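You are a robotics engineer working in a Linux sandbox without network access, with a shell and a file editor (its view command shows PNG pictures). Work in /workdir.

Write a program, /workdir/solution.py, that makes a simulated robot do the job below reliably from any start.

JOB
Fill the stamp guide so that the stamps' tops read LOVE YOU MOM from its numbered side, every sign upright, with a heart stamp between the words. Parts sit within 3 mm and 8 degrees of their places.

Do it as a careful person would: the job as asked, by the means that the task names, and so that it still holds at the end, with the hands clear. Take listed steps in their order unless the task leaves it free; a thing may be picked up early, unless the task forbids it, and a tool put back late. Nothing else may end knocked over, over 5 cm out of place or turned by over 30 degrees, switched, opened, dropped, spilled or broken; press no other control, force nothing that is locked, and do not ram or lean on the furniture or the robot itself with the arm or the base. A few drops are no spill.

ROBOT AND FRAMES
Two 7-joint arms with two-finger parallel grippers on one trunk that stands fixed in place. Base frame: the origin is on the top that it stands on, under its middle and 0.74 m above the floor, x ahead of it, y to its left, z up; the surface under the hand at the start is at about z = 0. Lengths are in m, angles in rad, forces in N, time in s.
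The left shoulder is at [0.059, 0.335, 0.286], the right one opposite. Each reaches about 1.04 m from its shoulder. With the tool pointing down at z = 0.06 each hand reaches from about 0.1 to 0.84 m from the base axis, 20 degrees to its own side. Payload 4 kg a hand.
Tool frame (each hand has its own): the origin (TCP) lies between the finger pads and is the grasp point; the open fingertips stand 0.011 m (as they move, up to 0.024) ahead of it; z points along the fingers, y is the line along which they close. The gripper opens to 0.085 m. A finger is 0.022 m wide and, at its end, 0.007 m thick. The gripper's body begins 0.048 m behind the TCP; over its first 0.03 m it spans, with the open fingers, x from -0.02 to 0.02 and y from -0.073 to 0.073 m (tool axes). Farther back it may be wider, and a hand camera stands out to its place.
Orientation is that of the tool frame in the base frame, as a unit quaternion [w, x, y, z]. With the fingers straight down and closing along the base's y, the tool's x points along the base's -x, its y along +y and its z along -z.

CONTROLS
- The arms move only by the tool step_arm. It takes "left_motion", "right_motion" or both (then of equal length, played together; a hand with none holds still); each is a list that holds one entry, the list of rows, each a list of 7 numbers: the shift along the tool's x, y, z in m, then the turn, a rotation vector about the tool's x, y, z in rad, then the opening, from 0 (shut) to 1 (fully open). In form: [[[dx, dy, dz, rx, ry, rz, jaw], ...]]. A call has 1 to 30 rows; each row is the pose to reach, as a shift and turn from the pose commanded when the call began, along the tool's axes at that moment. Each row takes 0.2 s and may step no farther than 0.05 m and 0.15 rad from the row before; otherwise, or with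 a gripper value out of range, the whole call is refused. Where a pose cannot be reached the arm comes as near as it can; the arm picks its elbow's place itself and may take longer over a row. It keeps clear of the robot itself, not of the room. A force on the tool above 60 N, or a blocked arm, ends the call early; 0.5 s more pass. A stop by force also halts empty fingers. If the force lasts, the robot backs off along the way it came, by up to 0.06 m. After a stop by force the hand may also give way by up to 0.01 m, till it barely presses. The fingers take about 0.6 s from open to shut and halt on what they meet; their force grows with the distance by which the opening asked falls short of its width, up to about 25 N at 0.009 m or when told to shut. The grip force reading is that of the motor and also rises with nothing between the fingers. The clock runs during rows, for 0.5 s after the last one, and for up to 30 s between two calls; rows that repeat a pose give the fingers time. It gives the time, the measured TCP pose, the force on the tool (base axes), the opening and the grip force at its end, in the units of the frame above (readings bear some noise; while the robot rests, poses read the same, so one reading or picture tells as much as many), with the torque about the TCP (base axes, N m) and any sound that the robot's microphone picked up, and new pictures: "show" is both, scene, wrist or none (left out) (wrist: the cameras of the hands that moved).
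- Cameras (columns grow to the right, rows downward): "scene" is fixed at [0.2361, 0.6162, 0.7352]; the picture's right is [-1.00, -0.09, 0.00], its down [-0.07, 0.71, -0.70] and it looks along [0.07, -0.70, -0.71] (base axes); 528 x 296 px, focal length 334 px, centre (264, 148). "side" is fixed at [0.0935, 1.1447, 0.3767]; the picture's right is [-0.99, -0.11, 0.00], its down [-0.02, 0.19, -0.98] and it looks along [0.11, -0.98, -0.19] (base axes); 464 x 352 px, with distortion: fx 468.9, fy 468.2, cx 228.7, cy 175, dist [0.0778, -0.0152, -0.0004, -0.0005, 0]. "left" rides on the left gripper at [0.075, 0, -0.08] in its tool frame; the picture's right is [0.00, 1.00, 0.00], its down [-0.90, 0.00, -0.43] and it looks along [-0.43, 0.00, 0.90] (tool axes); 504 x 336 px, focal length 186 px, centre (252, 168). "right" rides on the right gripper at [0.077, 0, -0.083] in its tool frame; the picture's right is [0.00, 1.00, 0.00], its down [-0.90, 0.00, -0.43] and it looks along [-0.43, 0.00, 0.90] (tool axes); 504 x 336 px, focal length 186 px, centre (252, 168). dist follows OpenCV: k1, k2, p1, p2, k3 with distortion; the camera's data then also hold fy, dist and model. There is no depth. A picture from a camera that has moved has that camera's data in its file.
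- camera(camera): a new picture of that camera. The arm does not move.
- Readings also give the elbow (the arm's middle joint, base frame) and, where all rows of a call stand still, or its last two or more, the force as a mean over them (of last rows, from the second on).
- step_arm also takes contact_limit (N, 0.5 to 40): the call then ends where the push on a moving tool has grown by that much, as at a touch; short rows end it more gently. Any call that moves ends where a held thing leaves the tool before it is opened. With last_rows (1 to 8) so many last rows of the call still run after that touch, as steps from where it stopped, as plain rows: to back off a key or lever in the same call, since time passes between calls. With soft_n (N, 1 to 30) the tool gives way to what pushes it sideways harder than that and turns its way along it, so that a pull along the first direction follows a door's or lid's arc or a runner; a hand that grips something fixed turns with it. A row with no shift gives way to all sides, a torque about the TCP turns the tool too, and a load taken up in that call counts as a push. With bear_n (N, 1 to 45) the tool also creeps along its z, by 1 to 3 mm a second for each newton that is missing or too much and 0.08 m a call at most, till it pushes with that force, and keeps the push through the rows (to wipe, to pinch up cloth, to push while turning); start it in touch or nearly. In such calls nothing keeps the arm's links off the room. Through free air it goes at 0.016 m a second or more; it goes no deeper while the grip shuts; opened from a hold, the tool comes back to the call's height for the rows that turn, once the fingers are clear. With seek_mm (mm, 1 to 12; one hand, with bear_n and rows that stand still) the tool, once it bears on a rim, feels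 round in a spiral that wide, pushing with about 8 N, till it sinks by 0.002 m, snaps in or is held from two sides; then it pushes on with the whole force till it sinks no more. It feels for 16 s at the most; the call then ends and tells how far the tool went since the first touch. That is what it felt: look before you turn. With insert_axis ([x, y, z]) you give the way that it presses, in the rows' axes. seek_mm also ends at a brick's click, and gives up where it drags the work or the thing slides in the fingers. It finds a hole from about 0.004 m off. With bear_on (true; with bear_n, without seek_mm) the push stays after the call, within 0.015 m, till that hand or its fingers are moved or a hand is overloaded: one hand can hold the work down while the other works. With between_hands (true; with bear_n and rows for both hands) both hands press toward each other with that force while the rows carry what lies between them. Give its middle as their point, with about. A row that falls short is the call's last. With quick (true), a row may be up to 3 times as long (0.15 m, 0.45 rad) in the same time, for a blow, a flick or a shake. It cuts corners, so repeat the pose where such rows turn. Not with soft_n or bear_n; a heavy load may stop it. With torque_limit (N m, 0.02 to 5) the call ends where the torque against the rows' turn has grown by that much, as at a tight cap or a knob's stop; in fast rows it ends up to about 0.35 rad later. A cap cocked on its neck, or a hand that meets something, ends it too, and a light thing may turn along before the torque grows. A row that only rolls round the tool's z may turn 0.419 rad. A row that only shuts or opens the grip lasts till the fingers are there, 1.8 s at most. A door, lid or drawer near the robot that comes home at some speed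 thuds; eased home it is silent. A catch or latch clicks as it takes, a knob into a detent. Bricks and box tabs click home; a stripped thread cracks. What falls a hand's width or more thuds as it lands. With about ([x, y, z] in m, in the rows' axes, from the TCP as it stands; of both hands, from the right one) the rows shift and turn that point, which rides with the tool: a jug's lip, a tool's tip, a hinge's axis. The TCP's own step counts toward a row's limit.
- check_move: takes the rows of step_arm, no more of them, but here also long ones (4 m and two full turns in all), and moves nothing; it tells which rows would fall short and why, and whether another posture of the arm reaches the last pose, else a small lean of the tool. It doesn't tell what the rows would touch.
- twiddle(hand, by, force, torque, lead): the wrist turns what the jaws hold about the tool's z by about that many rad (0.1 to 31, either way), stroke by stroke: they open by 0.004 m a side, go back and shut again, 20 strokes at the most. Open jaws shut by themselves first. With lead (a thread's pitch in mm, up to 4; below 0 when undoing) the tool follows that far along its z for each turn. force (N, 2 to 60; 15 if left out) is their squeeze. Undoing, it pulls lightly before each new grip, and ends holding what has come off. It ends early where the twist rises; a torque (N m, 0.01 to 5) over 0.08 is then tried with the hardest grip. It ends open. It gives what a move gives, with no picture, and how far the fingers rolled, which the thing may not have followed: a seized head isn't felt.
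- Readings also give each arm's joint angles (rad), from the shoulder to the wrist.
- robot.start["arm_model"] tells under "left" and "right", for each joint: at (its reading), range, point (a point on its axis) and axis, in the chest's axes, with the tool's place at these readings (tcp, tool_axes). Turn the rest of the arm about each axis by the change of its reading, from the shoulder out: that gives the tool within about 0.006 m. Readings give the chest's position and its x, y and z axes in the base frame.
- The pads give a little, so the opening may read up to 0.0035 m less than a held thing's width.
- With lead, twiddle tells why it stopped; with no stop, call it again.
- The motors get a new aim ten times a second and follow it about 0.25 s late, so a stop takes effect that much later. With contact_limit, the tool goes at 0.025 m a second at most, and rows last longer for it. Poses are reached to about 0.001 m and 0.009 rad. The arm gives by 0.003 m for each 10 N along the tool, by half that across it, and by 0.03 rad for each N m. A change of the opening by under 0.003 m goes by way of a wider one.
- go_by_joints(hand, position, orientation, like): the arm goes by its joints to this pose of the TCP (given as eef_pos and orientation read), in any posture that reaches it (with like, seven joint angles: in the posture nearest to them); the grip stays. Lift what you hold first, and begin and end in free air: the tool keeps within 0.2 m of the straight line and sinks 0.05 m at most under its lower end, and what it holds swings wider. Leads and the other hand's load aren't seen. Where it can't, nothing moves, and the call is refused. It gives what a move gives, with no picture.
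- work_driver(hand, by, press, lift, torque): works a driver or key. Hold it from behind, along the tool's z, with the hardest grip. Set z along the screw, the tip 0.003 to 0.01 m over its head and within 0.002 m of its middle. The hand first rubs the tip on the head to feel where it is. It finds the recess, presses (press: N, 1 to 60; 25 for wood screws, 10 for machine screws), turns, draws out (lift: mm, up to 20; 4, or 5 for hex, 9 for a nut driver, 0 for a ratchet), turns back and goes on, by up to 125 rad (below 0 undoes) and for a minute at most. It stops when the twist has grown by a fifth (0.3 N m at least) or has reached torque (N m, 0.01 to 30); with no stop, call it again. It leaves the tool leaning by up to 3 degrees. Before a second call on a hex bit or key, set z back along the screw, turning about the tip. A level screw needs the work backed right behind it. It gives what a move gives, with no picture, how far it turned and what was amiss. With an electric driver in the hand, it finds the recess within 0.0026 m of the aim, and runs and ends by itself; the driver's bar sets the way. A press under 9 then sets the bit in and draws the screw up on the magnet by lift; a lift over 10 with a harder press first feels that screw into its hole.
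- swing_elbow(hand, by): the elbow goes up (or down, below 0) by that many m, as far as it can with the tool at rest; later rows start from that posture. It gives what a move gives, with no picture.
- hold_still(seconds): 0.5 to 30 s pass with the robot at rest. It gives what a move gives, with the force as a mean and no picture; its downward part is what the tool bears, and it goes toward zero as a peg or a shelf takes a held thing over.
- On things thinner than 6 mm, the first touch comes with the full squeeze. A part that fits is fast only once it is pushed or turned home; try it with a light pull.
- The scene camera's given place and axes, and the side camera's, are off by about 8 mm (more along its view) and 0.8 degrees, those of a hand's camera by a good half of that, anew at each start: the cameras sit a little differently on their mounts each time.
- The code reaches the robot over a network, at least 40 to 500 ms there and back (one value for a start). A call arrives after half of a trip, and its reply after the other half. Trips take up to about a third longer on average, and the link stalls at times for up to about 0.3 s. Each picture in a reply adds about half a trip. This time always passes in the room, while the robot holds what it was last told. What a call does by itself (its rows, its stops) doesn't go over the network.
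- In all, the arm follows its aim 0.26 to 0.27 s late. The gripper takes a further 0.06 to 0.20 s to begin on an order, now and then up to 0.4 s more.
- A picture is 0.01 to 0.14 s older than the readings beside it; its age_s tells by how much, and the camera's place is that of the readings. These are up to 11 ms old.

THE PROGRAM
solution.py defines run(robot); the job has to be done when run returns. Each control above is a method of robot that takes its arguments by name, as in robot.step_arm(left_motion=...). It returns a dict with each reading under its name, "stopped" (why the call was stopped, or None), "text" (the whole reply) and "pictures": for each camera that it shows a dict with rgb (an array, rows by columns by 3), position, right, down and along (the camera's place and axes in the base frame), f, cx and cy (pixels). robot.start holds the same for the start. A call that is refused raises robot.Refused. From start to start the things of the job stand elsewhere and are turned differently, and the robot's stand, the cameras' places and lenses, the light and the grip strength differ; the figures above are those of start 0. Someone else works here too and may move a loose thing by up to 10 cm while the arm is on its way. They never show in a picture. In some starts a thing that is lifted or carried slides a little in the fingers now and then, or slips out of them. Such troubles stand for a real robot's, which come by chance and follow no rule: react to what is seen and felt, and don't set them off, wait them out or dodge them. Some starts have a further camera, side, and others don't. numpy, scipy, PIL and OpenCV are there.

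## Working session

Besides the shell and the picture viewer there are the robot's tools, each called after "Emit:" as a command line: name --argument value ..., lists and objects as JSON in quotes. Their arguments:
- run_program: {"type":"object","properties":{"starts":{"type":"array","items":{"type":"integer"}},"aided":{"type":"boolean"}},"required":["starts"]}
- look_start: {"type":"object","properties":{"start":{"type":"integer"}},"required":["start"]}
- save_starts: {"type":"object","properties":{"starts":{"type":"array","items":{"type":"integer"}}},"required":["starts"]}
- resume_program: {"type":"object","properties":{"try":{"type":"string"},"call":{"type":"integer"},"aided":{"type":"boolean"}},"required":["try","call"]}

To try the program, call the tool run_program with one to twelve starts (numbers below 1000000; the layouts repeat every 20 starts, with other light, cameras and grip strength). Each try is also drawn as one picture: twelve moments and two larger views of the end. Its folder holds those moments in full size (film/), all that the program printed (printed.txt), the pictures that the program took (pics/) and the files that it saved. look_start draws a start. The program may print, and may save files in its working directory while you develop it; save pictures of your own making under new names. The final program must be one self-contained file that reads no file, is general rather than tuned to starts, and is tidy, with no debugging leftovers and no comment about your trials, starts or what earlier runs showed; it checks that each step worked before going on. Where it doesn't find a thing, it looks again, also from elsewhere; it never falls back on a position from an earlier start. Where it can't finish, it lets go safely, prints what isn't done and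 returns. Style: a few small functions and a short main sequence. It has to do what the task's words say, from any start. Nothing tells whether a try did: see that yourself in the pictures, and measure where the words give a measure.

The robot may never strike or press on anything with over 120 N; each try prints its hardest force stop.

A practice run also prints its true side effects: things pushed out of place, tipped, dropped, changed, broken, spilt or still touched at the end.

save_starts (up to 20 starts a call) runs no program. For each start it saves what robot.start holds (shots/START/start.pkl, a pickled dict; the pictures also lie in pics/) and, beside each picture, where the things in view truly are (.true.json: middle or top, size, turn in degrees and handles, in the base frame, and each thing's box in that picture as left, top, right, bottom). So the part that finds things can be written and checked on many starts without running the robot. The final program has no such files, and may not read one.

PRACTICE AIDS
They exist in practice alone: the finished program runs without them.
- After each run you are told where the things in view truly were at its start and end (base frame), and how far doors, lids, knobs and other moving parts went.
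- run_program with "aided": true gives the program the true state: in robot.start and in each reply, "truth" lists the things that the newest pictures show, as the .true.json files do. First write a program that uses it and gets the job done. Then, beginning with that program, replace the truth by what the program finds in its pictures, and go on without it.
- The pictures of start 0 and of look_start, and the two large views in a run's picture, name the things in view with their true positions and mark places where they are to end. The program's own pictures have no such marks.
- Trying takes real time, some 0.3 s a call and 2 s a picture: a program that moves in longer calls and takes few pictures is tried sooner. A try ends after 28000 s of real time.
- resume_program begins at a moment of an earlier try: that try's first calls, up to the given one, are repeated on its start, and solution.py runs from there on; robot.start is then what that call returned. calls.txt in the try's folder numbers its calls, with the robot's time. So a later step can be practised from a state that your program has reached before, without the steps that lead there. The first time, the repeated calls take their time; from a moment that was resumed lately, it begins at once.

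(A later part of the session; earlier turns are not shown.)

```bash
cd /workdir && wc -l src/*.py && cat src/a_head.py src/b_see.py
```

```text
  157 src/a_head.py
  318 src/b_see.py
  122 src/c_move.py
  133 src/d_bench.py
  115 src/e_plan.py
  164 src/f_work.py
   22 src/z_dev.py
 1031 total
"""Fills the stamp guide so that it reads LOVE YOU MOM, with a heart between the words."""
import contextlib
import functools
import itertools
from collections import namedtuple
from dataclasses import dataclass

import cv2
import numpy as np
from scipy import ndimage, stats
from scipy.optimize import differential_evolution, least_squares
from scipy.spatial.transform import Rotation

HEART = "*"
PHRASE = HEART.join(["LOVE", "YOU", "MOM"])

# The things, in m. In a stamp's or the guide's own axes, x is the way of reading and y is "up" on the page.
MAT_Z, CARD_Z, RIM_Z = 0.008, 0.020, 0.0332
WIDTH, LENGTH, PITCH = 0.016, 0.038, 0.020
STAMP_BOX = ((-WIDTH / 2, -WIDTH / 2, -LENGTH), (WIDTH / 2, WIDTH / 2, 0))
Layer = namedtuple("Layer", "end low high z colour")
MAT = Layer(0.355, -0.145, 0.145, MAT_Z, (80, 100, 130))
BASE = Layer(0.140, -0.045, 0.045, 0.018, (110, 70, 130))
CARD = Layer(0.125, -0.040, 0.040, CARD_Z, (195, 190, 190))
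FRAME = Layer(0.134, -0.0235, 0.0175, 0.033, (130, 85, 55))
SLOTS = Layer(0.119, -0.009, 0.009, RIM_Z, (75, 60, 55))
STRIP = Layer(0.120, -0.0222, -0.0111, RIM_Z, (205, 200, 180))
LAYERS = (MAT, BASE, CARD, FRAME, SLOTS, STRIP)

# The robot, in m.
SHOULDER = np.array([0.059, 0.335, 0.286])
WRIST, REACH = 0.31, (0.256, 0.70)
TIPS, FULL_OPENING = 0.0235, 0.085
TRAVEL_Z = 0.112
UP = np.array([0.0, 0.0, 1.0])
DOWNWARD = np.diag([-1.0, 1.0, -1.0])

# Pen strokes of the signs as x, y, x, y, ... in mm from the middle of a stamp's top; the heart is filled.
PEN, UNDERLINE = 1.5, ((-5.45, -6.35), (5.45, -5.15))
SIGNS = {
    "L": [(-2.5, 5.6, -2.5, -2.5, 3, -2.5)],
    "O": [(0, 5.7, 2.4, 5, 3.5, 3.5, 3.9, 1.3, 3.2, -1.1, 1.8, -2.3, 0, -2.6, -1.8, -2.3, -3.2, -1.1,
           -3.9, 1.3, -3.5, 3.5, -2.4, 5, 0, 5.7)],
    "V": [(-3.5, 5.7, 0, -3.1, 3.5, 5.7)],
    "E": [(3.1, 5.6, -2.8, 5.6, -2.8, -2.5, 3.3, -2.5), (-2.8, 1.6, 2.7, 1.6)],
    "Y": [(-3.3, 5.7, -0.2, 0.8, 2.9, 5.7), (-0.2, 0.8, -0.2, -2.6)],
    "U": [(-3.2, 5.6, -3.2, -0.7, -2, -2.1, 0, -2.6, 2, -2.1, 3.1, -0.7, 3.1, 5.6)],
    "M": [(-4.2, -2.6, -4.2, 5.7, -3, 5.7, 0, -2.6, 3, 5.7, 4.2, 5.7, 4.2, -2.6)],
    "A": [(-3.7, -2.7, 0, 6.3, 3.7, -2.7), (-2.2, 0, 2.2, 0)],
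    "D": [(-3.3, -2.5, -3.3, 5.6, 0.7, 5.6, 2.9, 4.1, 3.5, 1.4, 2.7, -1.2, 0.7, -2.5, -3.3, -2.5)],
    "N": [(-3.3, -2.7, -3.3, 5.7, -2.6, 5.7, 2.5, -2.7, 3.2, -2.7, 3.2, 5.7)],
    "R": [(-3.2, -2.6, -3.2, 5.6, 2.2, 5.6, 3.5, 3.3, 1.7, 1.1, -3.2, 1.1), (0.7, 1, 3.3, -2.7)],
    "S": [(2.9, 4.6, 1.2, 5.6, -1.2, 5.6, -2.8, 4.5, -2.4, 2.5, 2.9, 0.8, 3.3, -1.2, 1.8, -2.5, -1.2, -2.5,
           -3.1, -1.3)],
    "T": [(-3.1, 5.6, 3.5, 5.6), (0.2, 5.6, 0.2, -2.6)],
    HEART: [(0, 4, 1.7, 5.7, 4.2, 5.6, 5.8, 3.5, 5.2, 1, 1, -2.7, 0, -4.1, -1, -2.7, -5.2, 1, -5.8, 3.5,
             -4.2, 5.6, -1.7, 5.7)],
}


class Trouble(Exception):
    """A step did not work."""


def turn(vector):
    return Rotation.from_rotvec(vector).as_matrix()


def wrap(angle):
    return (angle + np.pi) % (2 * np.pi) - np.pi


def at_height(point, z):
    return np.array([point[0], point[1], z])


def apart(a, b):
    """The level distance between two points."""
    return float(np.hypot(a[0] - b[0], a[1] - b[1]))


def lattice(xs, ys):
    """Points of the plane z = 0, with a row for each y and a column for each x."""
    x, y = np.meshgrid(xs, ys)
    return np.stack([x, y, np.zeros_like(x)], -1)


def span(half, step):
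    return np.arange(-round(half / step), round(half / step) + 1) * step


def box_points(box, step):
    sides = [np.linspace(low, high, int((high - low) / step) + 2) for low, high in zip(*box)]
    return np.stack(np.meshgrid(*sides), -1).reshape(-1, 3)


def outside(layer, local):
    """How far points in the guide's axes lie outside a layer's outline; below 0 within it."""
    x, y = local[..., 0], local[..., 1]
    return np.maximum(abs(x) - layer.end, np.maximum(layer.low - y, y - layer.high))


def layer_box(layer):
    return (-layer.end, layer.low, 0), (layer.end, layer.high, layer.z)


def gripper_boxes(opening):
    """The room that the fingers, the body and the camera take up, in the tool's axes."""
    gap = opening / 2
    fingers = [((-0.011, gap, -0.014), (0.011, gap + 0.008, TIPS)),
               ((-0.011, gap, -0.014), (0.011, gap + 0.015, TIPS - 0.006)),
               ((-0.02, gap, -0.048), (0.02, gap + 0.035, -0.014))]
    mirrored = [((low[0], -high[1], low[2]), (high[0], -low[1], high[2])) for low, high in fingers]
    return fingers + mirrored + [((-0.02, -0.073, -0.078), (0.02, 0.073, -0.048)),
                                 ((-0.045, -0.073, -0.2), (0.045, 0.073, -0.078)),
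                                 ((0.05, -0.03, -0.12), (0.105, 0.03, -0.07))]


@dataclass(eq=False)
class Pose:
    """A place with axes as columns: of the TCP, of the middle of a stamp's top, or of the guide on the table."""
    at: np.ndarray
    axes: np.ndarray
    sign: str = ""
    match: float = 0.0

    @property
    def yaw(self):
        return float(np.arctan2(-self.axes[0, 1], self.axes[1, 1]))

    @property
    def upright(self):
        return self.axes[2, 2] > 0.99

    def point(self, local):
        return self.at + np.asarray(local) @ self.axes.T

    def local(self, points):
        return (points - self.at) @ self.axes

    def shifted(self, shift):
        return Pose(self.at + shift, self.axes, self.sign)

    def at_height(self, z):
        return Pose(at_height(self.at, z), self.axes, self.sign)

    def inverse(self):
        return Pose(-self.at @ self.axes, self.axes.T)

    def __matmul__(self, other):
        return Pose(self.point(other.at), self.axes @ other.axes, other.sign)

    def near(self, other, distance, degrees):
        angle = Rotation.from_matrix(self.axes.T @ other.axes).magnitude()
        return np.linalg.norm(self.at - other.at) < distance and angle < np.radians(degrees)


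# ---------------------------------------------------------------- seeing

def camera_axes(picture):
    return np.array([picture["right"], picture["down"], picture["along"]], float).T


class View:
    """A hand camera's picture. The mount is the camera's shift from the TCP and its turn, in its given axes."""

    def __init__(self, picture, tool, opening, mount):
        self.rgb = cv2.GaussianBlur(np.asarray(picture["rgb"], np.float32), (0, 0), 0.9)
        self.gray = ndimage.spline_filter(self.rgb @ GRAY)
        self.focal, self.centre = picture["f"], np.array([picture["cx"], picture["cy"]]) - 0.5
        self.tool, self.given_axes = tool, camera_axes(picture)
        self.gripper = [(tool, np.array(box) + [[-0.003], [0.003]]) for box in gripper_boxes(opening)[:-1]]
        self.remount(mount)

    def remount(self, mount):
        self.eye = self.tool.at + self.given_axes @ mount[:3]
        self.axes = self.given_axes @ turn(mount[3:])

    def project(self, points):
        local = (points - self.eye) @ self.axes
        return self.focal * local[..., :2] / np.maximum(local[..., 2:], 1e-3) + self.centre

    def shows(self, points, margin=2):
        pixels = self.project(points)
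        return ((pixels > margin) & (pixels < np.array(self.gray.shape[::-1]) - 1 - margin)).all(-1)

    def brightness(self, points):
        pixels = self.project(points)
        return ndimage.map_coordinates(self.gray, [pixels[..., 1], pixels[..., 0]], prefilter=False, mode="nearest")

    def colours(self, points):
        return cv2.remap(self.rgb, self.project(points).astype(np.float32), None, cv2.INTER_LINEAR,
                         borderMode=cv2.BORDER_REPLICATE)

    def rays(self):
        rows, columns = self.gray.shape
        return ((lattice(np.arange(columns), np.arange(rows)) - [*self.centre, 0]) / self.focal + UP) @ self.axes.T

    def sees_plainly(self, point):
        """Whether a top at this point would be near, in the picture and not behind the gripper."""
        patch = point + lattice(span(0.012, 0.012), span(0.012, 0.012))
        hidden = any((ray_depths(self.eye, patch - self.eye, *solid) < 1).any() for solid in self.gripper)
        return apart(point, self.eye) < 0.8 * (self.eye - point)[2] < 0.18 and self.shows(patch, 6).all() and not hidden


def ray_depths(eye, rays, pose, box):
    """How far along each ray it meets the box; infinite where it passes by."""
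    first, second = ((np.array(corner) - pose.local(eye)) / (rays @ pose.axes + 1e-12) for corner in box)
    enters, leaves = np.minimum(first, second).max(-1), np.maximum(first, second).min(-1)
    return np.where((enters < leaves) & (enters > 0), enters, np.inf)


BLUR = 0.95
INK_HALF = 0.0068
GRAY = np.float32([0.15, 0.6, 0.25])
FACE = lattice(span(0.0095, 0.0005), span(0.0095, 0.0005)).reshape(-1, 3)
DISC = np.argwhere(np.linalg.norm(lattice(span(7, 1), span(7, 1)), axis=-1) < 7.3) - 7


@functools.cache
def draw_sign(sign):
    """The ink on a stamp's top: 26 mm square at 20 px a mm."""
    def pixels(mm):
        return np.round(np.reshape(mm, (-1, 2)) * 20 + 260).astype(np.int32)
    ink = np.zeros((521, 521), np.float32)
    strokes = [pixels(stroke) for stroke in SIGNS[sign]]
    if sign == HEART:
        cv2.fillPoly(ink, strokes, 1)
    else:
        cv2.polylines(ink, strokes, False, 1, round(PEN * 20))
    return cv2.rectangle(ink, *pixels(UNDERLINE).tolist(), 1, -1)


@functools.cache
def face_layers(sign):
    """The parts that add up to a top's look, at 4 px a mm: the blank top, what lies on its four sides, the ink."""
    x, y = np.meshgrid(span(13, 0.05), span(13, 0.05))
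    top = np.maximum(abs(x), abs(y)) < 500 * WIDTH
    layers = [top, *(~top & (a > abs(b)) for a, b in ((x, y), (-x, y), (y, x), (-y, x))), draw_sign(sign)]
    return [cv2.blur(np.float32(layer), (5, 5))[::5, ::5] for layer in layers]


def face_model(view, stamp):
    """A stamp's layers at the FACE points, blurred as this view blurs them, after those for uneven light."""
    pixels = view.project(stamp.point(lattice(span(0.003, 0.00025), span(0.003, 0.00025)))) - view.project(stamp.at)
    kernel = np.exp(-(pixels ** 2).sum(-1) / (2 * BLUR ** 2))
    layers = [cv2.filter2D(layer, -1, kernel / kernel.sum())[14:-14:2, 14:-14:2].ravel()
              for layer in face_layers(stamp.sign)]
    x, y, _ = FACE.T / WIDTH
    shades = [(layers[0] - 0.7 * layers[-1]) * shade for shade in (x, y, x * y, x * x - 0.08, y * y - 0.08)]
    return np.array(shades + layers, float).T


def normalised(rows):
    rows = rows - rows.mean(-1, keepdims=True)
    return rows / (np.linalg.norm(rows, axis=-1, keepdims=True) + 1e-6)


@functools.cache
def turned_signs():
    """The look of each sign at the DISC points, turned in steps of ten degrees."""
    looks = []
    for sign in SIGNS:
        ink = cv2.GaussianBlur(draw_sign(sign), (0, 0), 18)
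        for yaw in np.radians(np.arange(0, 360, 10)):
            local = DISC[:, ::-1] @ turn(yaw * UP)[:2, :2]
            looks.append(-ndimage.map_coordinates(ink, local.T[::-1] * 20 + 260, order=1))
    return normalised(np.array(looks))


def fit_top(view, guess, freedoms=(0, 1, 5), half=0.01):
    """Shifts (0 to 2) and turns (3 to 5) a stamp in its own axes till so much of its top fits the picture."""
    used = abs(FACE).max(1) < half
    basis, mixing = np.linalg.qr(face_model(view, guess)[used])

    def moved(steps):
        change = steps @ np.eye(6)[list(freedoms)]
        return Pose(guess.point(change[:3] / 1000), guess.axes @ turn(change[3:] / 8), guess.sign)

    def misfit(steps):
        seen = view.brightness(moved(steps).point(FACE[used]))
        parts = seen @ basis
        return (seen - basis @ parts) / (abs(parts[-1]) + 1)

    fit = least_squares(misfit, np.zeros(len(freedoms)), ftol=1e-4, xtol=1e-3, max_nfev=15)
    stamp = moved(fit.x)
    blank, *sides, ink = np.linalg.solve(mixing, view.brightness(stamp.point(FACE[used])) @ basis)[-6:]
    stamp.dbg = (-ink / blank, np.mean(sides) / blank)  #DEV
    if 0.25 * blank < -ink < 1.2 * blank:
        stamp.match = float(1 / np.sqrt(1 + 2 * fit.cost))
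    return stamp


def find_tops(view, plane, half, least=0.88):
    """The stamps whose tops lie in a square of this plane."""
    points = plane.point(lattice(span(half, 0.001), span(half, 0.001)))
    colours = view.colours(points)
    gray = cv2.GaussianBlur(colours @ GRAY, (0, 0), 0.5)
    blank = cv2.morphologyEx(gray, cv2.MORPH_CLOSE, np.ones((9, 9)))
    likely = cv2.blur(blank - gray, (11, 11)) > 0.06 * blank
    likely &= cv2.blur(blank, (11, 11)) > 1.05 * cv2.blur(blank, (41, 41))
    likely &= cv2.blur(colours[..., 0] - 0.9 * colours[..., 2], (11, 11)) > 0
    likely &= view.shows(points, 8) & (np.linalg.norm(points - view.eye, axis=-1) < 0.3)
    cells = np.argwhere(likely[7:-7, 7:-7]) + 7
    patches = gray[cells[:, :1] + DISC[:, 0], cells[:, 1:] + DISC[:, 1]]
    scores = (normalised(patches) @ turned_signs().T).reshape(len(cells), len(SIGNS), 36)
    best, stamps = scores.max((1, 2)), []
    while len(best) and best.max() > 0.7:
        distances = np.linalg.norm(cells - cells[best.argmax()], axis=1)
        near, guesses = np.flatnonzero(distances < 4.5), []
        rivals = scores[near]
        while len(guesses) < 4 and rivals.max() > best.max() - 0.08:
            cell, sign, step = np.unravel_index(rivals.argmax(), rivals.shape)
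            rivals[:, sign, np.arange(step - 4, step + 5) % 36] = 0
            axes = plane.axes @ turn(np.radians(10 * step) * UP)
            guesses.append(Pose(points[tuple(cells[near[cell]])], axes, list(SIGNS)[sign]))
        stamps.append(max((fit_top(view, guess) for guess in guesses), key=lambda stamp: stamp.match))
        best[distances < (14 if stamps[-1].match > least else 5)] = 0
    return [stamp for stamp in stamps if stamp.match > least and view.shows(stamp.point(FACE)).all()]


def find_standing(view, guide):
    """The stamps that stand on the table, the mat or the guide."""
    stamps = []
    for seen in find_tops(view, Pose(at_height(view.eye, 0.052), np.eye(3)), 0.2, least=0.78):
        fits, ray = [], seen.at - view.eye
        for floor, within, beside in ((0, None, MAT), (MAT_Z, MAT, BASE), (CARD_Z, BASE, None), (RIM_Z, FRAME, None)):
            top = view.eye + ray * (floor + LENGTH - view.eye[2]) / ray[2]
            if (not within or outside(within, guide.local(top)) < 0.012) and \
                    (not beside or outside(beside, guide.local(top)) > 0.004):
                fits.append(fit_top(view, Pose(top, seen.axes, seen.sign)))
        stamp = max(fits, key=lambda fit: fit.match)
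        stamp.match = fit_top(view, stamp, half=INK_HALF).match
        if stamp.match > 0.9 and apart(stamp.at, view.eye) < 1.4 * (view.eye - stamp.at)[2]:
            stamps.append(stamp)
    return stamps


def spot_guide(view):
    """The rough pose of the guide, if the picture shows it."""
    outline, square = lattice(span(0.15, 0.002), span(0.056, 0.002)), lattice(span(0.4, 0.002), span(0.4, 0.002))
    look, best = np.zeros(outline.shape, np.float32), Pose(np.zeros(3), np.eye(3))
    for layer in LAYERS:
        look[outside(layer, outline * (view.eye[2] - layer.z) / (view.eye[2] - RIM_Z)) < 0] = layer.colour
    look = cv2.GaussianBlur(look, (0, 0), 1)
    for yaw in np.radians(np.arange(0, 360, 3)):
        points = at_height(view.eye, RIM_Z) + square @ turn(yaw * UP).T
        _, score, _, (column, row) = cv2.minMaxLoc(cv2.matchTemplate(view.colours(points), look, cv2.TM_CCOEFF_NORMED))
        if score > best.match:
            middle = points[row + look.shape[0] // 2, column + look.shape[1] // 2]
            best = Pose(at_height(middle, 0), turn(yaw * UP), match=score)
    log("spot", best.at, best.match)  #DEV
    return best if best.match > 0.6 else None


def edge_offsets(view, points, outward, reach):
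    """How far outward of each point the picture falls most steeply from light to dark."""
    steps = span(reach, 0.00002)
    profiles = view.brightness(points[:, None] + steps[:, None] * outward)
    return steps[ndimage.gaussian_filter1d(profiles, 15, order=1, mode="nearest").argmin(1)]


def fit_guide(view, guide):
    """The exact pose of the guide from the edges of its number strip, or None if they don't fit."""
    along, across = span(0.11, 0.005), np.linspace(STRIP.low + 0.002, STRIP.high - 0.002, 7)
    side = lattice(along, [STRIP.high])[0] + STRIP.z * UP
    ends = {way: lattice([way * STRIP.end], across)[:, 0] + STRIP.z * UP for way in (-1, 1)}
    for reach in (0.008, 0.003, 0.002):
        offsets = edge_offsets(view, guide.point(side), guide.axes[:, 1], reach)
        first, last = (np.median(edge_offsets(view, guide.point(end), way * guide.axes[:, 0], reach))
                       for way, end in ends.items())
        slope, shift = stats.siegelslopes(offsets, along)
        guide = Pose(guide.point([(last - first) / 2, shift, 0]), guide.axes @ turn(slope * UP))
    scatter = np.median(abs(shift + slope * along - offsets))
    log("guide", guide.at, np.degrees(guide.yaw), "len", (first + last) * 1e3, "res", scatter * 1e3)  #DEV
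    return guide if abs(first + last) < 0.002 and scatter < 0.0004 else None


def solve_mount(views, mount):
    """The camera mount under which the views agree on where the stamps stand, or None if there is none."""
    top_z, marks, sightings = MAT_Z + LENGTH, [], []
    for view in views:
        for stamp in find_tops(view, Pose(at_height(view.eye, top_z), np.eye(3)), 0.2, least=0.78):
            same = [i for i, mark in enumerate(marks) if mark.sign == stamp.sign and apart(mark.at, stamp.at) < 0.03]
            sightings.append((view, same[0] if same else len(marks), view.project(stamp.at)))
            marks += [] if same else [stamp]

    def misfit(x):
        for view in views:
            view.remount(x[:6])
        tops = np.c_[x[7:].reshape(-1, 2), np.full(len(marks), x[6])]
        errors = [view.project(tops[i]) - pixel for view, i, pixel in sightings]
        return np.concatenate([(x[:6] - mount) * 10, [(x[6] - top_z) * 1000], *errors])

    fit = least_squares(misfit, np.concatenate([mount, [top_z], *(mark.at[:2] for mark in marks)]),
                        loss="soft_l1", f_scale=0.3, x_scale=0.001)
    fit = least_squares(misfit, fit.x, loss="cauchy", f_scale=0.5, x_scale=0.001)
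    log("mount", (fit.x[:6] - mount) * 1e3, "z", fit.x[6], len(marks), len(sightings), "rms", np.sqrt(np.mean(fit.fun ** 2)))  #DEV
    return fit.x[:6] if len(sightings) - len(marks) >= 12 and np.median(abs(fit.fun)) < 0.3 else None


def stray_evidence(views, guide, stamps):
    """For each view, how much more each pixel looks like a stamp than like what should be there, and its depth."""
    scenes = []
    for view in views:
        kinds = [[(guide, ((-2, -2, -1), (2, 2, 0)))], *([(guide, layer_box(layer))] for layer in LAYERS),
                 view.gripper, [(stamp, STAMP_BOX) for stamp in stamps]]
        rays = view.rays()
        depths = np.array([functools.reduce(np.minimum, (ray_depths(view.eye, rays, *solid) for solid in kind))
                           for kind in kinds])
        kind = depths.argmin(0)
        red, green, blue = np.log(view.rgb + 4).transpose(2, 0, 1)
        light = green - np.median(green[kind == 1 + LAYERS.index(MAT)])
        bins = np.clip(np.array([25 * (red - green), 25 * (blue - green), 6 * light]) + 24, 0, 47).astype(int)
        scenes.append(((kind, *bins), depths.min(0)))
    counts = np.zeros((len(LAYERS) + 3, 48, 48, 48))
    for index, _ in scenes:
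        inner = ndimage.maximum_filter(index[0], 5) == ndimage.minimum_filter(index[0], 5)
        np.add.at(counts, tuple(part[inner] for part in index), 1)
    odds = np.log(ndimage.gaussian_filter(counts, (0, 1, 1, 1.5)) / (counts.sum((1, 2, 3), keepdims=True) + 1) + 1e-5)
    evidence = np.clip(odds[-1] - odds, -1, 1)
    evidence[-2] = 0
    return [(evidence[index], depth) for index, depth in scenes]


def spot_stray(views, guide, stamps, checked):
    """The likeliest place of a stamp that is none of the known ones, away from the places already checked."""
    places = guide.point(lattice(span(MAT.end + 0.06, 0.002), span(MAT.high + 0.06, 0.002)) + 0.022 * UP)
    votes = np.zeros(places.shape[:2])
    for view, (evidence, _) in zip(views, stray_evidence(views, guide, stamps)):
        seen = ndimage.map_coordinates(evidence, view.project(places).T[::-1], order=1).T
        near = np.linalg.norm((places - view.eye)[..., :2], axis=-1) < view.eye[2]
        votes = np.maximum(votes, cv2.GaussianBlur(seen * near, (0, 0), 3))
    for place in checked:
        votes[np.linalg.norm(places - place, axis=-1) < 0.03] = 0
    log("stray", places.reshape(-1, 3)[votes.argmax()], votes.max())  #DEV
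    return places.reshape(-1, 3)[votes.argmax()] if votes.max() > 0.2 else None


def fit_stray(views, guide, stamps, place):
    """The pose of a fallen stamp near this place, from its outline in several views. Either end may be its top."""
    parts = []
    for view, (evidence, depth) in zip(views, stray_evidence(views, guide, stamps)):
        rays = view.rays()
        used = np.linalg.norm(np.cross(rays, place - view.eye), axis=-1) < 0.045 * np.linalg.norm(rays, axis=-1)
        used &= (np.indices(used.shape).sum(0) % 2 == 0) & (evidence != 0)
        parts.append((np.tile(view.eye, (used.sum(), 1)), rays[used], evidence[used], depth[used]))
    eyes, rays, evidence, depth = map(np.concatenate, zip(*parts))

    def posed(x):
        axes = Rotation.from_euler("ZYZ", x[3:]).as_matrix()
        return Pose(x[:3] + axes[:, 2] * LENGTH / 2, axes)

    def covered(x):
        return ray_depths(eyes, rays, posed(x), STAMP_BOX) < depth

    def cost(x):
        sunk = max(0, floor_at(guide, x[:3]) - posed(x).point(box_points(STAMP_BOX, 1))[:, 2].min())
        return 1e5 * sunk - evidence[covered(x)].sum()

    area = [(middle - 0.02, middle + 0.02) for middle in place[:2]]
    lying = floor_at(guide, place) + WIDTH / 2
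    flat = differential_evolution(cost, area + [(lying, lying), (0, 4), (np.pi / 2,) * 2, (0, 0)],
                                  maxiter=40, polish=False, seed=0)
    free = differential_evolution(cost, area + [(lying, 0.07), (0, 7), (0, 1.7), (-1, 1)],
                                  maxiter=70, popsize=12, polish=False, seed=0)
    best = flat if flat.fun < 0.93 * free.fun else free
    log("fit_stray flat", flat.x, flat.fun, "free", free.x, free.fun, evidence[covered(best.x)].mean())  #DEV
    return posed(best.x) if -best.fun > 60 * len(views) and evidence[covered(best.x)].mean() > 0.4 else None


def floor_at(guide, point):
    return MAT_Z if outside(MAT, guide.local(point)) < 0.005 else 0.0
```

```bash
cd /workdir && cat src/c_move.py src/d_bench.py
```

```text
# ---------------------------------------------------------------- moving

def tool_axes(yaw, pitch=0.0):
    """The tool pointing down, turned by yaw, and pitched so that its camera side rises."""
    return turn(yaw * UP) @ DOWNWARD @ turn([0, pitch, 0])


def lean_and_yaw(tool):
    """A tool's turn as four numbers: its lean from straight down, as a rotation vector, and its yaw."""
    pivot = np.cross(-UP, tool.axes[:, 2])
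    lean = pivot * np.arctan2(np.linalg.norm(pivot), -tool.axes[2, 2]) / (np.linalg.norm(pivot) + 1e-12)
    return np.r_[lean, Pose(tool.at, turn(-lean) @ tool.axes).yaw]


class Hand:
    """One arm. Its tool is the pose as measured, its aim the pose as commanded."""

    def __init__(self, robot, name):
        self.robot, self.name, self.side = robot, name, 1 if name == "left" else -1
        self.shoulder = SHOULDER * [1, self.side, 1]
        self.read(robot.start)
        self.aim, self.opening = self.tool, FULL_OPENING
        picture = robot.start["pictures"][name]
        self.mount = np.r_[(picture["position"] - self.tool.at) @ camera_axes(picture), 0, 0, 0]

    def read(self, reply):
        axes = Rotation.from_quat(np.roll(reply[self.name + "_orientation"], -1)).as_matrix()
        self.reply, self.width = reply, reply[self.name + "_width"]
        self.tool = Pose(np.array(reply[self.name + "_eef_pos"]), axes)

    @property
    def holding(self):
        return self.opening == 0 and self.width > WIDTH - 0.005

    def bearing(self, point):
        return np.arctan2(*(point - self.shoulder)[1::-1])

    def way(self, target, via=(), speed=0.17):
        """Poses 0.2 s apart to the target, turning the way round that the wrist allows, eased at both ends."""
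        start = lean_and_yaw(self.aim)
        change = lean_and_yaw(target) - start
        change[3] = wrap(change[3])
        swing = wrap(self.bearing(target.at) - self.bearing(self.aim.at))
        wound = change[3] - swing - self.side * self.reply[self.name + "_joint angles"][6]
        if abs(wound) > np.pi + 0.15:
            change[3] -= 2 * np.pi * np.sign(wound)
        corners = np.array([self.aim.at, *via, target.at])
        gone = np.r_[0, np.cumsum(np.linalg.norm(np.diff(corners, axis=0), axis=1) + 1e-9)]
        count = int(max(gone[-1] / (0.2 * speed), (np.linalg.norm(change[:3]) + abs(change[3])) / 0.14)) + 1
        poses = []
        for share in np.r_[(np.arange(count) + 0.5) / count, 1]:
            turned = start + share * change
            poses.append(Pose(np.array([np.interp(share * gone[-1], gone, axis) for axis in corners.T]),
                              turn(turned[:3]) @ tool_axes(turned[3])))
        return poses

    def motion(self, poses):
        steps = [self.aim.inverse() @ pose for pose in poses]
        rows = [np.r_[step.at, Rotation.from_matrix(step.axes).as_rotvec(), self.opening / FULL_OPENING].tolist()
                for step in steps]
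        return {self.name + "_motion": [rows]}

    def can_reach(self, target):
        return "fall short" not in self.robot.check_move(**self.motion(self.way(target)[::-3][::-1]))["text"]

    def move(self, target, via=(), speed=0.17, **options):
        """Moves the tool to the target, and tells whether it got there without a stop."""
        poses = self.way(target, via, speed)
        for first in range(0, len(poses), 22):
            part = poses[first:first + 22]
            self.read(self.robot.step_arm(**self.motion(part), **options))
            error = part[-1].inverse() @ self.tool
            log("  mv", self.name[0], self.reply["clock"], self.tool.at, "e", np.round((self.tool.at - part[-1].at) * 1e3, 1), "ly", lean_and_yaw(self.tool)[[0, 1, 3]].round(2), "w", self.width, "F", self.reply[self.name + "_wrist_force"], "q", self.reply[self.name + "_joint angles"][2:])  #DEV
            if self.reply["stopped"] or not self.tool.near(part[-1], 0.008, 3):
                self.aim = self.tool
                return False
            self.aim = part[-1] @ Pose(0.25 * error.at, turn(0.25 * Rotation.from_matrix(error.axes).as_rotvec()))
        return True

    def go(self, target, **options):
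        if not self.move(target, **options):
            raise Trouble(self.reply["stopped"] or f"the {self.name} hand fell short")

    def rise(self):
        if self.tool.at[2] < TRAVEL_Z - 0.005:
            self.go(self.aim.at_height(TRAVEL_Z), speed=0.08)

    def travel(self, target):
        """Goes to the target over the tops of the stamps."""
        self.rise()
        self.go(target.at_height(max(target.at[2], TRAVEL_Z)))
        if target.at[2] < TRAVEL_Z:
            self.go(target, speed=0.1)

    def feel_down(self, z, force=5):
        """Lowers the tool to this height, and tells whether it touched something on the way."""
        return not self.move(self.aim.at_height(z), contact_limit=force)

    def set_jaws(self, opening):
        self.opening = opening
        self.move(self.aim)

    def look(self):
        self.move(self.aim, show="wrist")
        return View(self.reply["pictures"][self.name], self.tool, self.width, self.mount)

    def look_from(self, eye, yaw, pitch=0.0):
        """A view with the camera at this point, or as near to it as the elbow folds."""
        axes = tool_axes(yaw, pitch)
        tool = Pose(eye - axes @ [0.077, 0, -0.083], axes)
        while np.linalg.norm(tool.point(-WRIST * UP) - self.shoulder) < REACH[0] + 0.01:
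            tool = tool.shifted([0.005, 0, 0])
        self.travel(tool)
        return self.look()

    def park(self):
        spot = Pose(np.array([0.36, 0.42 * self.side, 0.25]), tool_axes(self.side * np.pi / 2))
        if not self.tool.near(spot, 0.02, 10):
            self.rise()
            self.go(spot, via=[at_height(0.7 * self.aim.at + 0.3 * spot.at, max(self.aim.at[2], 0.2))])


# ---------------------------------------------------------------- keeping track of the things

class Bench:
    """The hands, and where the guide and the stamps were last seen."""

    def __init__(self, robot):
        self.hands = [Hand(robot, "left"), Hand(robot, "right")]
        self.guide, self.stamps, self.total = None, [], 0

    def use(self, hand):
        for other in self.hands:
            if other is not hand:
                other.park()
        return hand

    def hands_by_distance(self, point):
        return sorted(self.hands, key=lambda hand: apart(point, hand.shoulder) + 0.3 * apart(point, hand.tool.at))

    def hand_for(self, point):
        return self.use(self.hands_by_distance(point)[0])

    def seat(self, slot):
        """Where the stamp of this slot, counted from 0, belongs."""
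        along = (slot - (len(PHRASE) - 1) / 2) * PITCH
        return Pose(self.guide.point([along, 0, CARD_Z + LENGTH]), self.guide.axes, PHRASE[slot])

    def stamp_at(self, goal, distance=0.0025, degrees=6):
        return next((stamp for stamp in self.stamps if stamp.sign == goal.sign and stamp.near(goal, distance, degrees)),
                    None)

    def open_slots(self):
        return [slot for slot in range(len(PHRASE)) if not (self.guide and self.stamp_at(self.seat(slot)))]

    def loose(self, sign, point):
        """The stamp with this sign that is nearest to the point and not in its slot yet."""
        seated = [self.stamp_at(self.seat(slot)) for slot in range(len(PHRASE))]
        return min((stamp for stamp in self.stamps if stamp.sign == sign and stamp not in seated),
                   key=lambda stamp: apart(stamp.at, point), default=None)

    def note(self, view):
        """Takes over the standing stamps that a view shows, and forgets those that it should show but doesn't."""
        found = find_standing(view, self.guide)
        unseen = [old for old in self.stamps if all(apart(old.at, new.at) > 0.012 for new in found)]
        log("  see", " ".join(f"{s.sign}{s.match * 100:.0f}" + ("" if any(apart(o.at, s.at) < .003 and o.sign == s.sign for o in self.stamps) else f"NEW{s.at.round(3)}") for s in found), *[f"FORGET {s.sign}{s.at.round(3)}" for s in unseen if s.upright and view.sees_plainly(s.at)])  #DEV
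        self.stamps = found + [old for old in unseen if not (old.upright and view.sees_plainly(old.at))]
        return view

    def overview(self):
        """A view from high up that shows the guide."""
        for x, y in ((0.3, 0.03), (0.4, 0.2), (0.4, -0.2), (0.45, 0.0)):
            hand = self.hand_for([x, y])
            view = hand.look_from(np.array([x, y, 0.4]), 0.3 * hand.side, 0.3)
            self.guide = spot_guide(view)
            if self.guide:
                return hand, view
        raise Trouble("the guide is not to be seen")

    def calibrate(self, hand):
        """Finds how the hand's camera really sits, from views of the stamps on its side."""
        middle = min((self.guide.point([way * 0.23, 0.03, 0]) for way in (-1, 1)), key=lambda p: apart(p, hand.shoulder))
        views, stations = [], ((-0.04, 0.05, 0.25, 0.5, 0.3), (0.03, -0.07, 0.2, 1.6, 0), (0.07, 0, 0.19, 3.1, -0.15),
                               (0, 0.07, 0.22, 4.6, 0.1), (0.02, 0, 0.2, 3.9, 0), (0, -0.03, 0.21, 2.3, 0.1))
        for x, y, z, yaw, pitch in stations:
            views.append(self.use(hand).look_from(middle + [x, hand.side * y, z], hand.side * yaw, pitch))
            mount = solve_mount(views, hand.mount) if len(views) >= 4 else None
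            if mount is not None:
                hand.mount = mount
                return
        raise Trouble(f"the views of the {hand.name} camera do not agree")

    def measure_guide(self):
        for height in (0.21, 0.23, 0.25):
            eye = self.guide.point([0, STRIP.low, height])
            guide = fit_guide(self.hand_for(eye).look_from(eye, self.guide.yaw + np.pi / 2, 0.3), self.guide)
            if guide:
                self.guide = guide
                return
            self.overview()
        raise Trouble("the guide's number strip is not to be seen")

    def get_bearings(self):
        viewer, view = self.overview()
        for hand in self.hands:
            self.calibrate(hand)
        view.remount(viewer.mount)
        self.guide = spot_guide(view) or self.guide
        self.measure_guide()
        self.survey()
        self.total = len(self.stamps)

    def survey(self, offsets=(0.0,)):
        """Looks over the whole mat, and returns each hand's views."""
        views = {hand: [] for hand in self.hands}
        for along, across in itertools.product((0.27, 0.09, -0.09, -0.27), offsets):
            eye = self.guide.point([along, across, 0.25])
            hand = self.hand_for(eye)
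            hand.rise()
            hand.opening = FULL_OPENING
            views[hand].append(self.note(hand.look_from(eye, hand.side * np.pi / 2, 0.35)))
        log("survey", len(self.stamps), "".join(s.sign for s in self.stamps))  #DEV
        return [group for group in views.values() if group]

    def find_fallen(self, groups):
        """A stamp that does not stand, if the views of a survey hint at one and closer ones bear it out."""
        for views in groups:
            checked = []
            while len(checked) < 3 and (place := spot_stray(views, self.guide, self.stamps, checked)) is not None:
                checked.append(place)
                stamp = self.examine(place)
                if stamp:
                    return stamp
        return None

    def examine(self, place):
        """The fallen stamp at this place, with its sign and its turn if its top can be seen."""
        hand = self.hand_for(place)
        hand.rise()
        hand.opening, yaw = FULL_OPENING, hand.side * np.pi / 2
        views = [self.note(hand.look_from(at_height(place, 0.205) + [x, hand.side * y, 0], yaw, pitch))
                 for x, y, pitch in ((0, -0.1, 0), (0.1, 0, 0.2), (0, 0.08, 0.35), (-0.1, 0, 0.2))]
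        body = fit_stray(views, self.guide, self.stamps, place)
        for end in (body, body @ Pose(-LENGTH * UP, DOWNWARD)) if body else ():
            if end.axes[2, 2] > -0.3:
                eye = at_height(end.at + 0.14 * end.axes[:, 2], 0.175)
                view = hand.look_from(eye, np.arctan2(*(end.at - eye)[1::-1]))
                tops = find_tops(view, end, 0.025, least=0.8)
                log("end", end.at, [(t.sign, t.match) for t in tops])  #DEV
                if tops:
                    quarters = round((end.inverse() @ tops[0]).yaw / (np.pi / 2))
                    return end @ Pose(np.zeros(3), turn(quarters * np.pi / 2 * UP), tops[0].sign)
        return body
```

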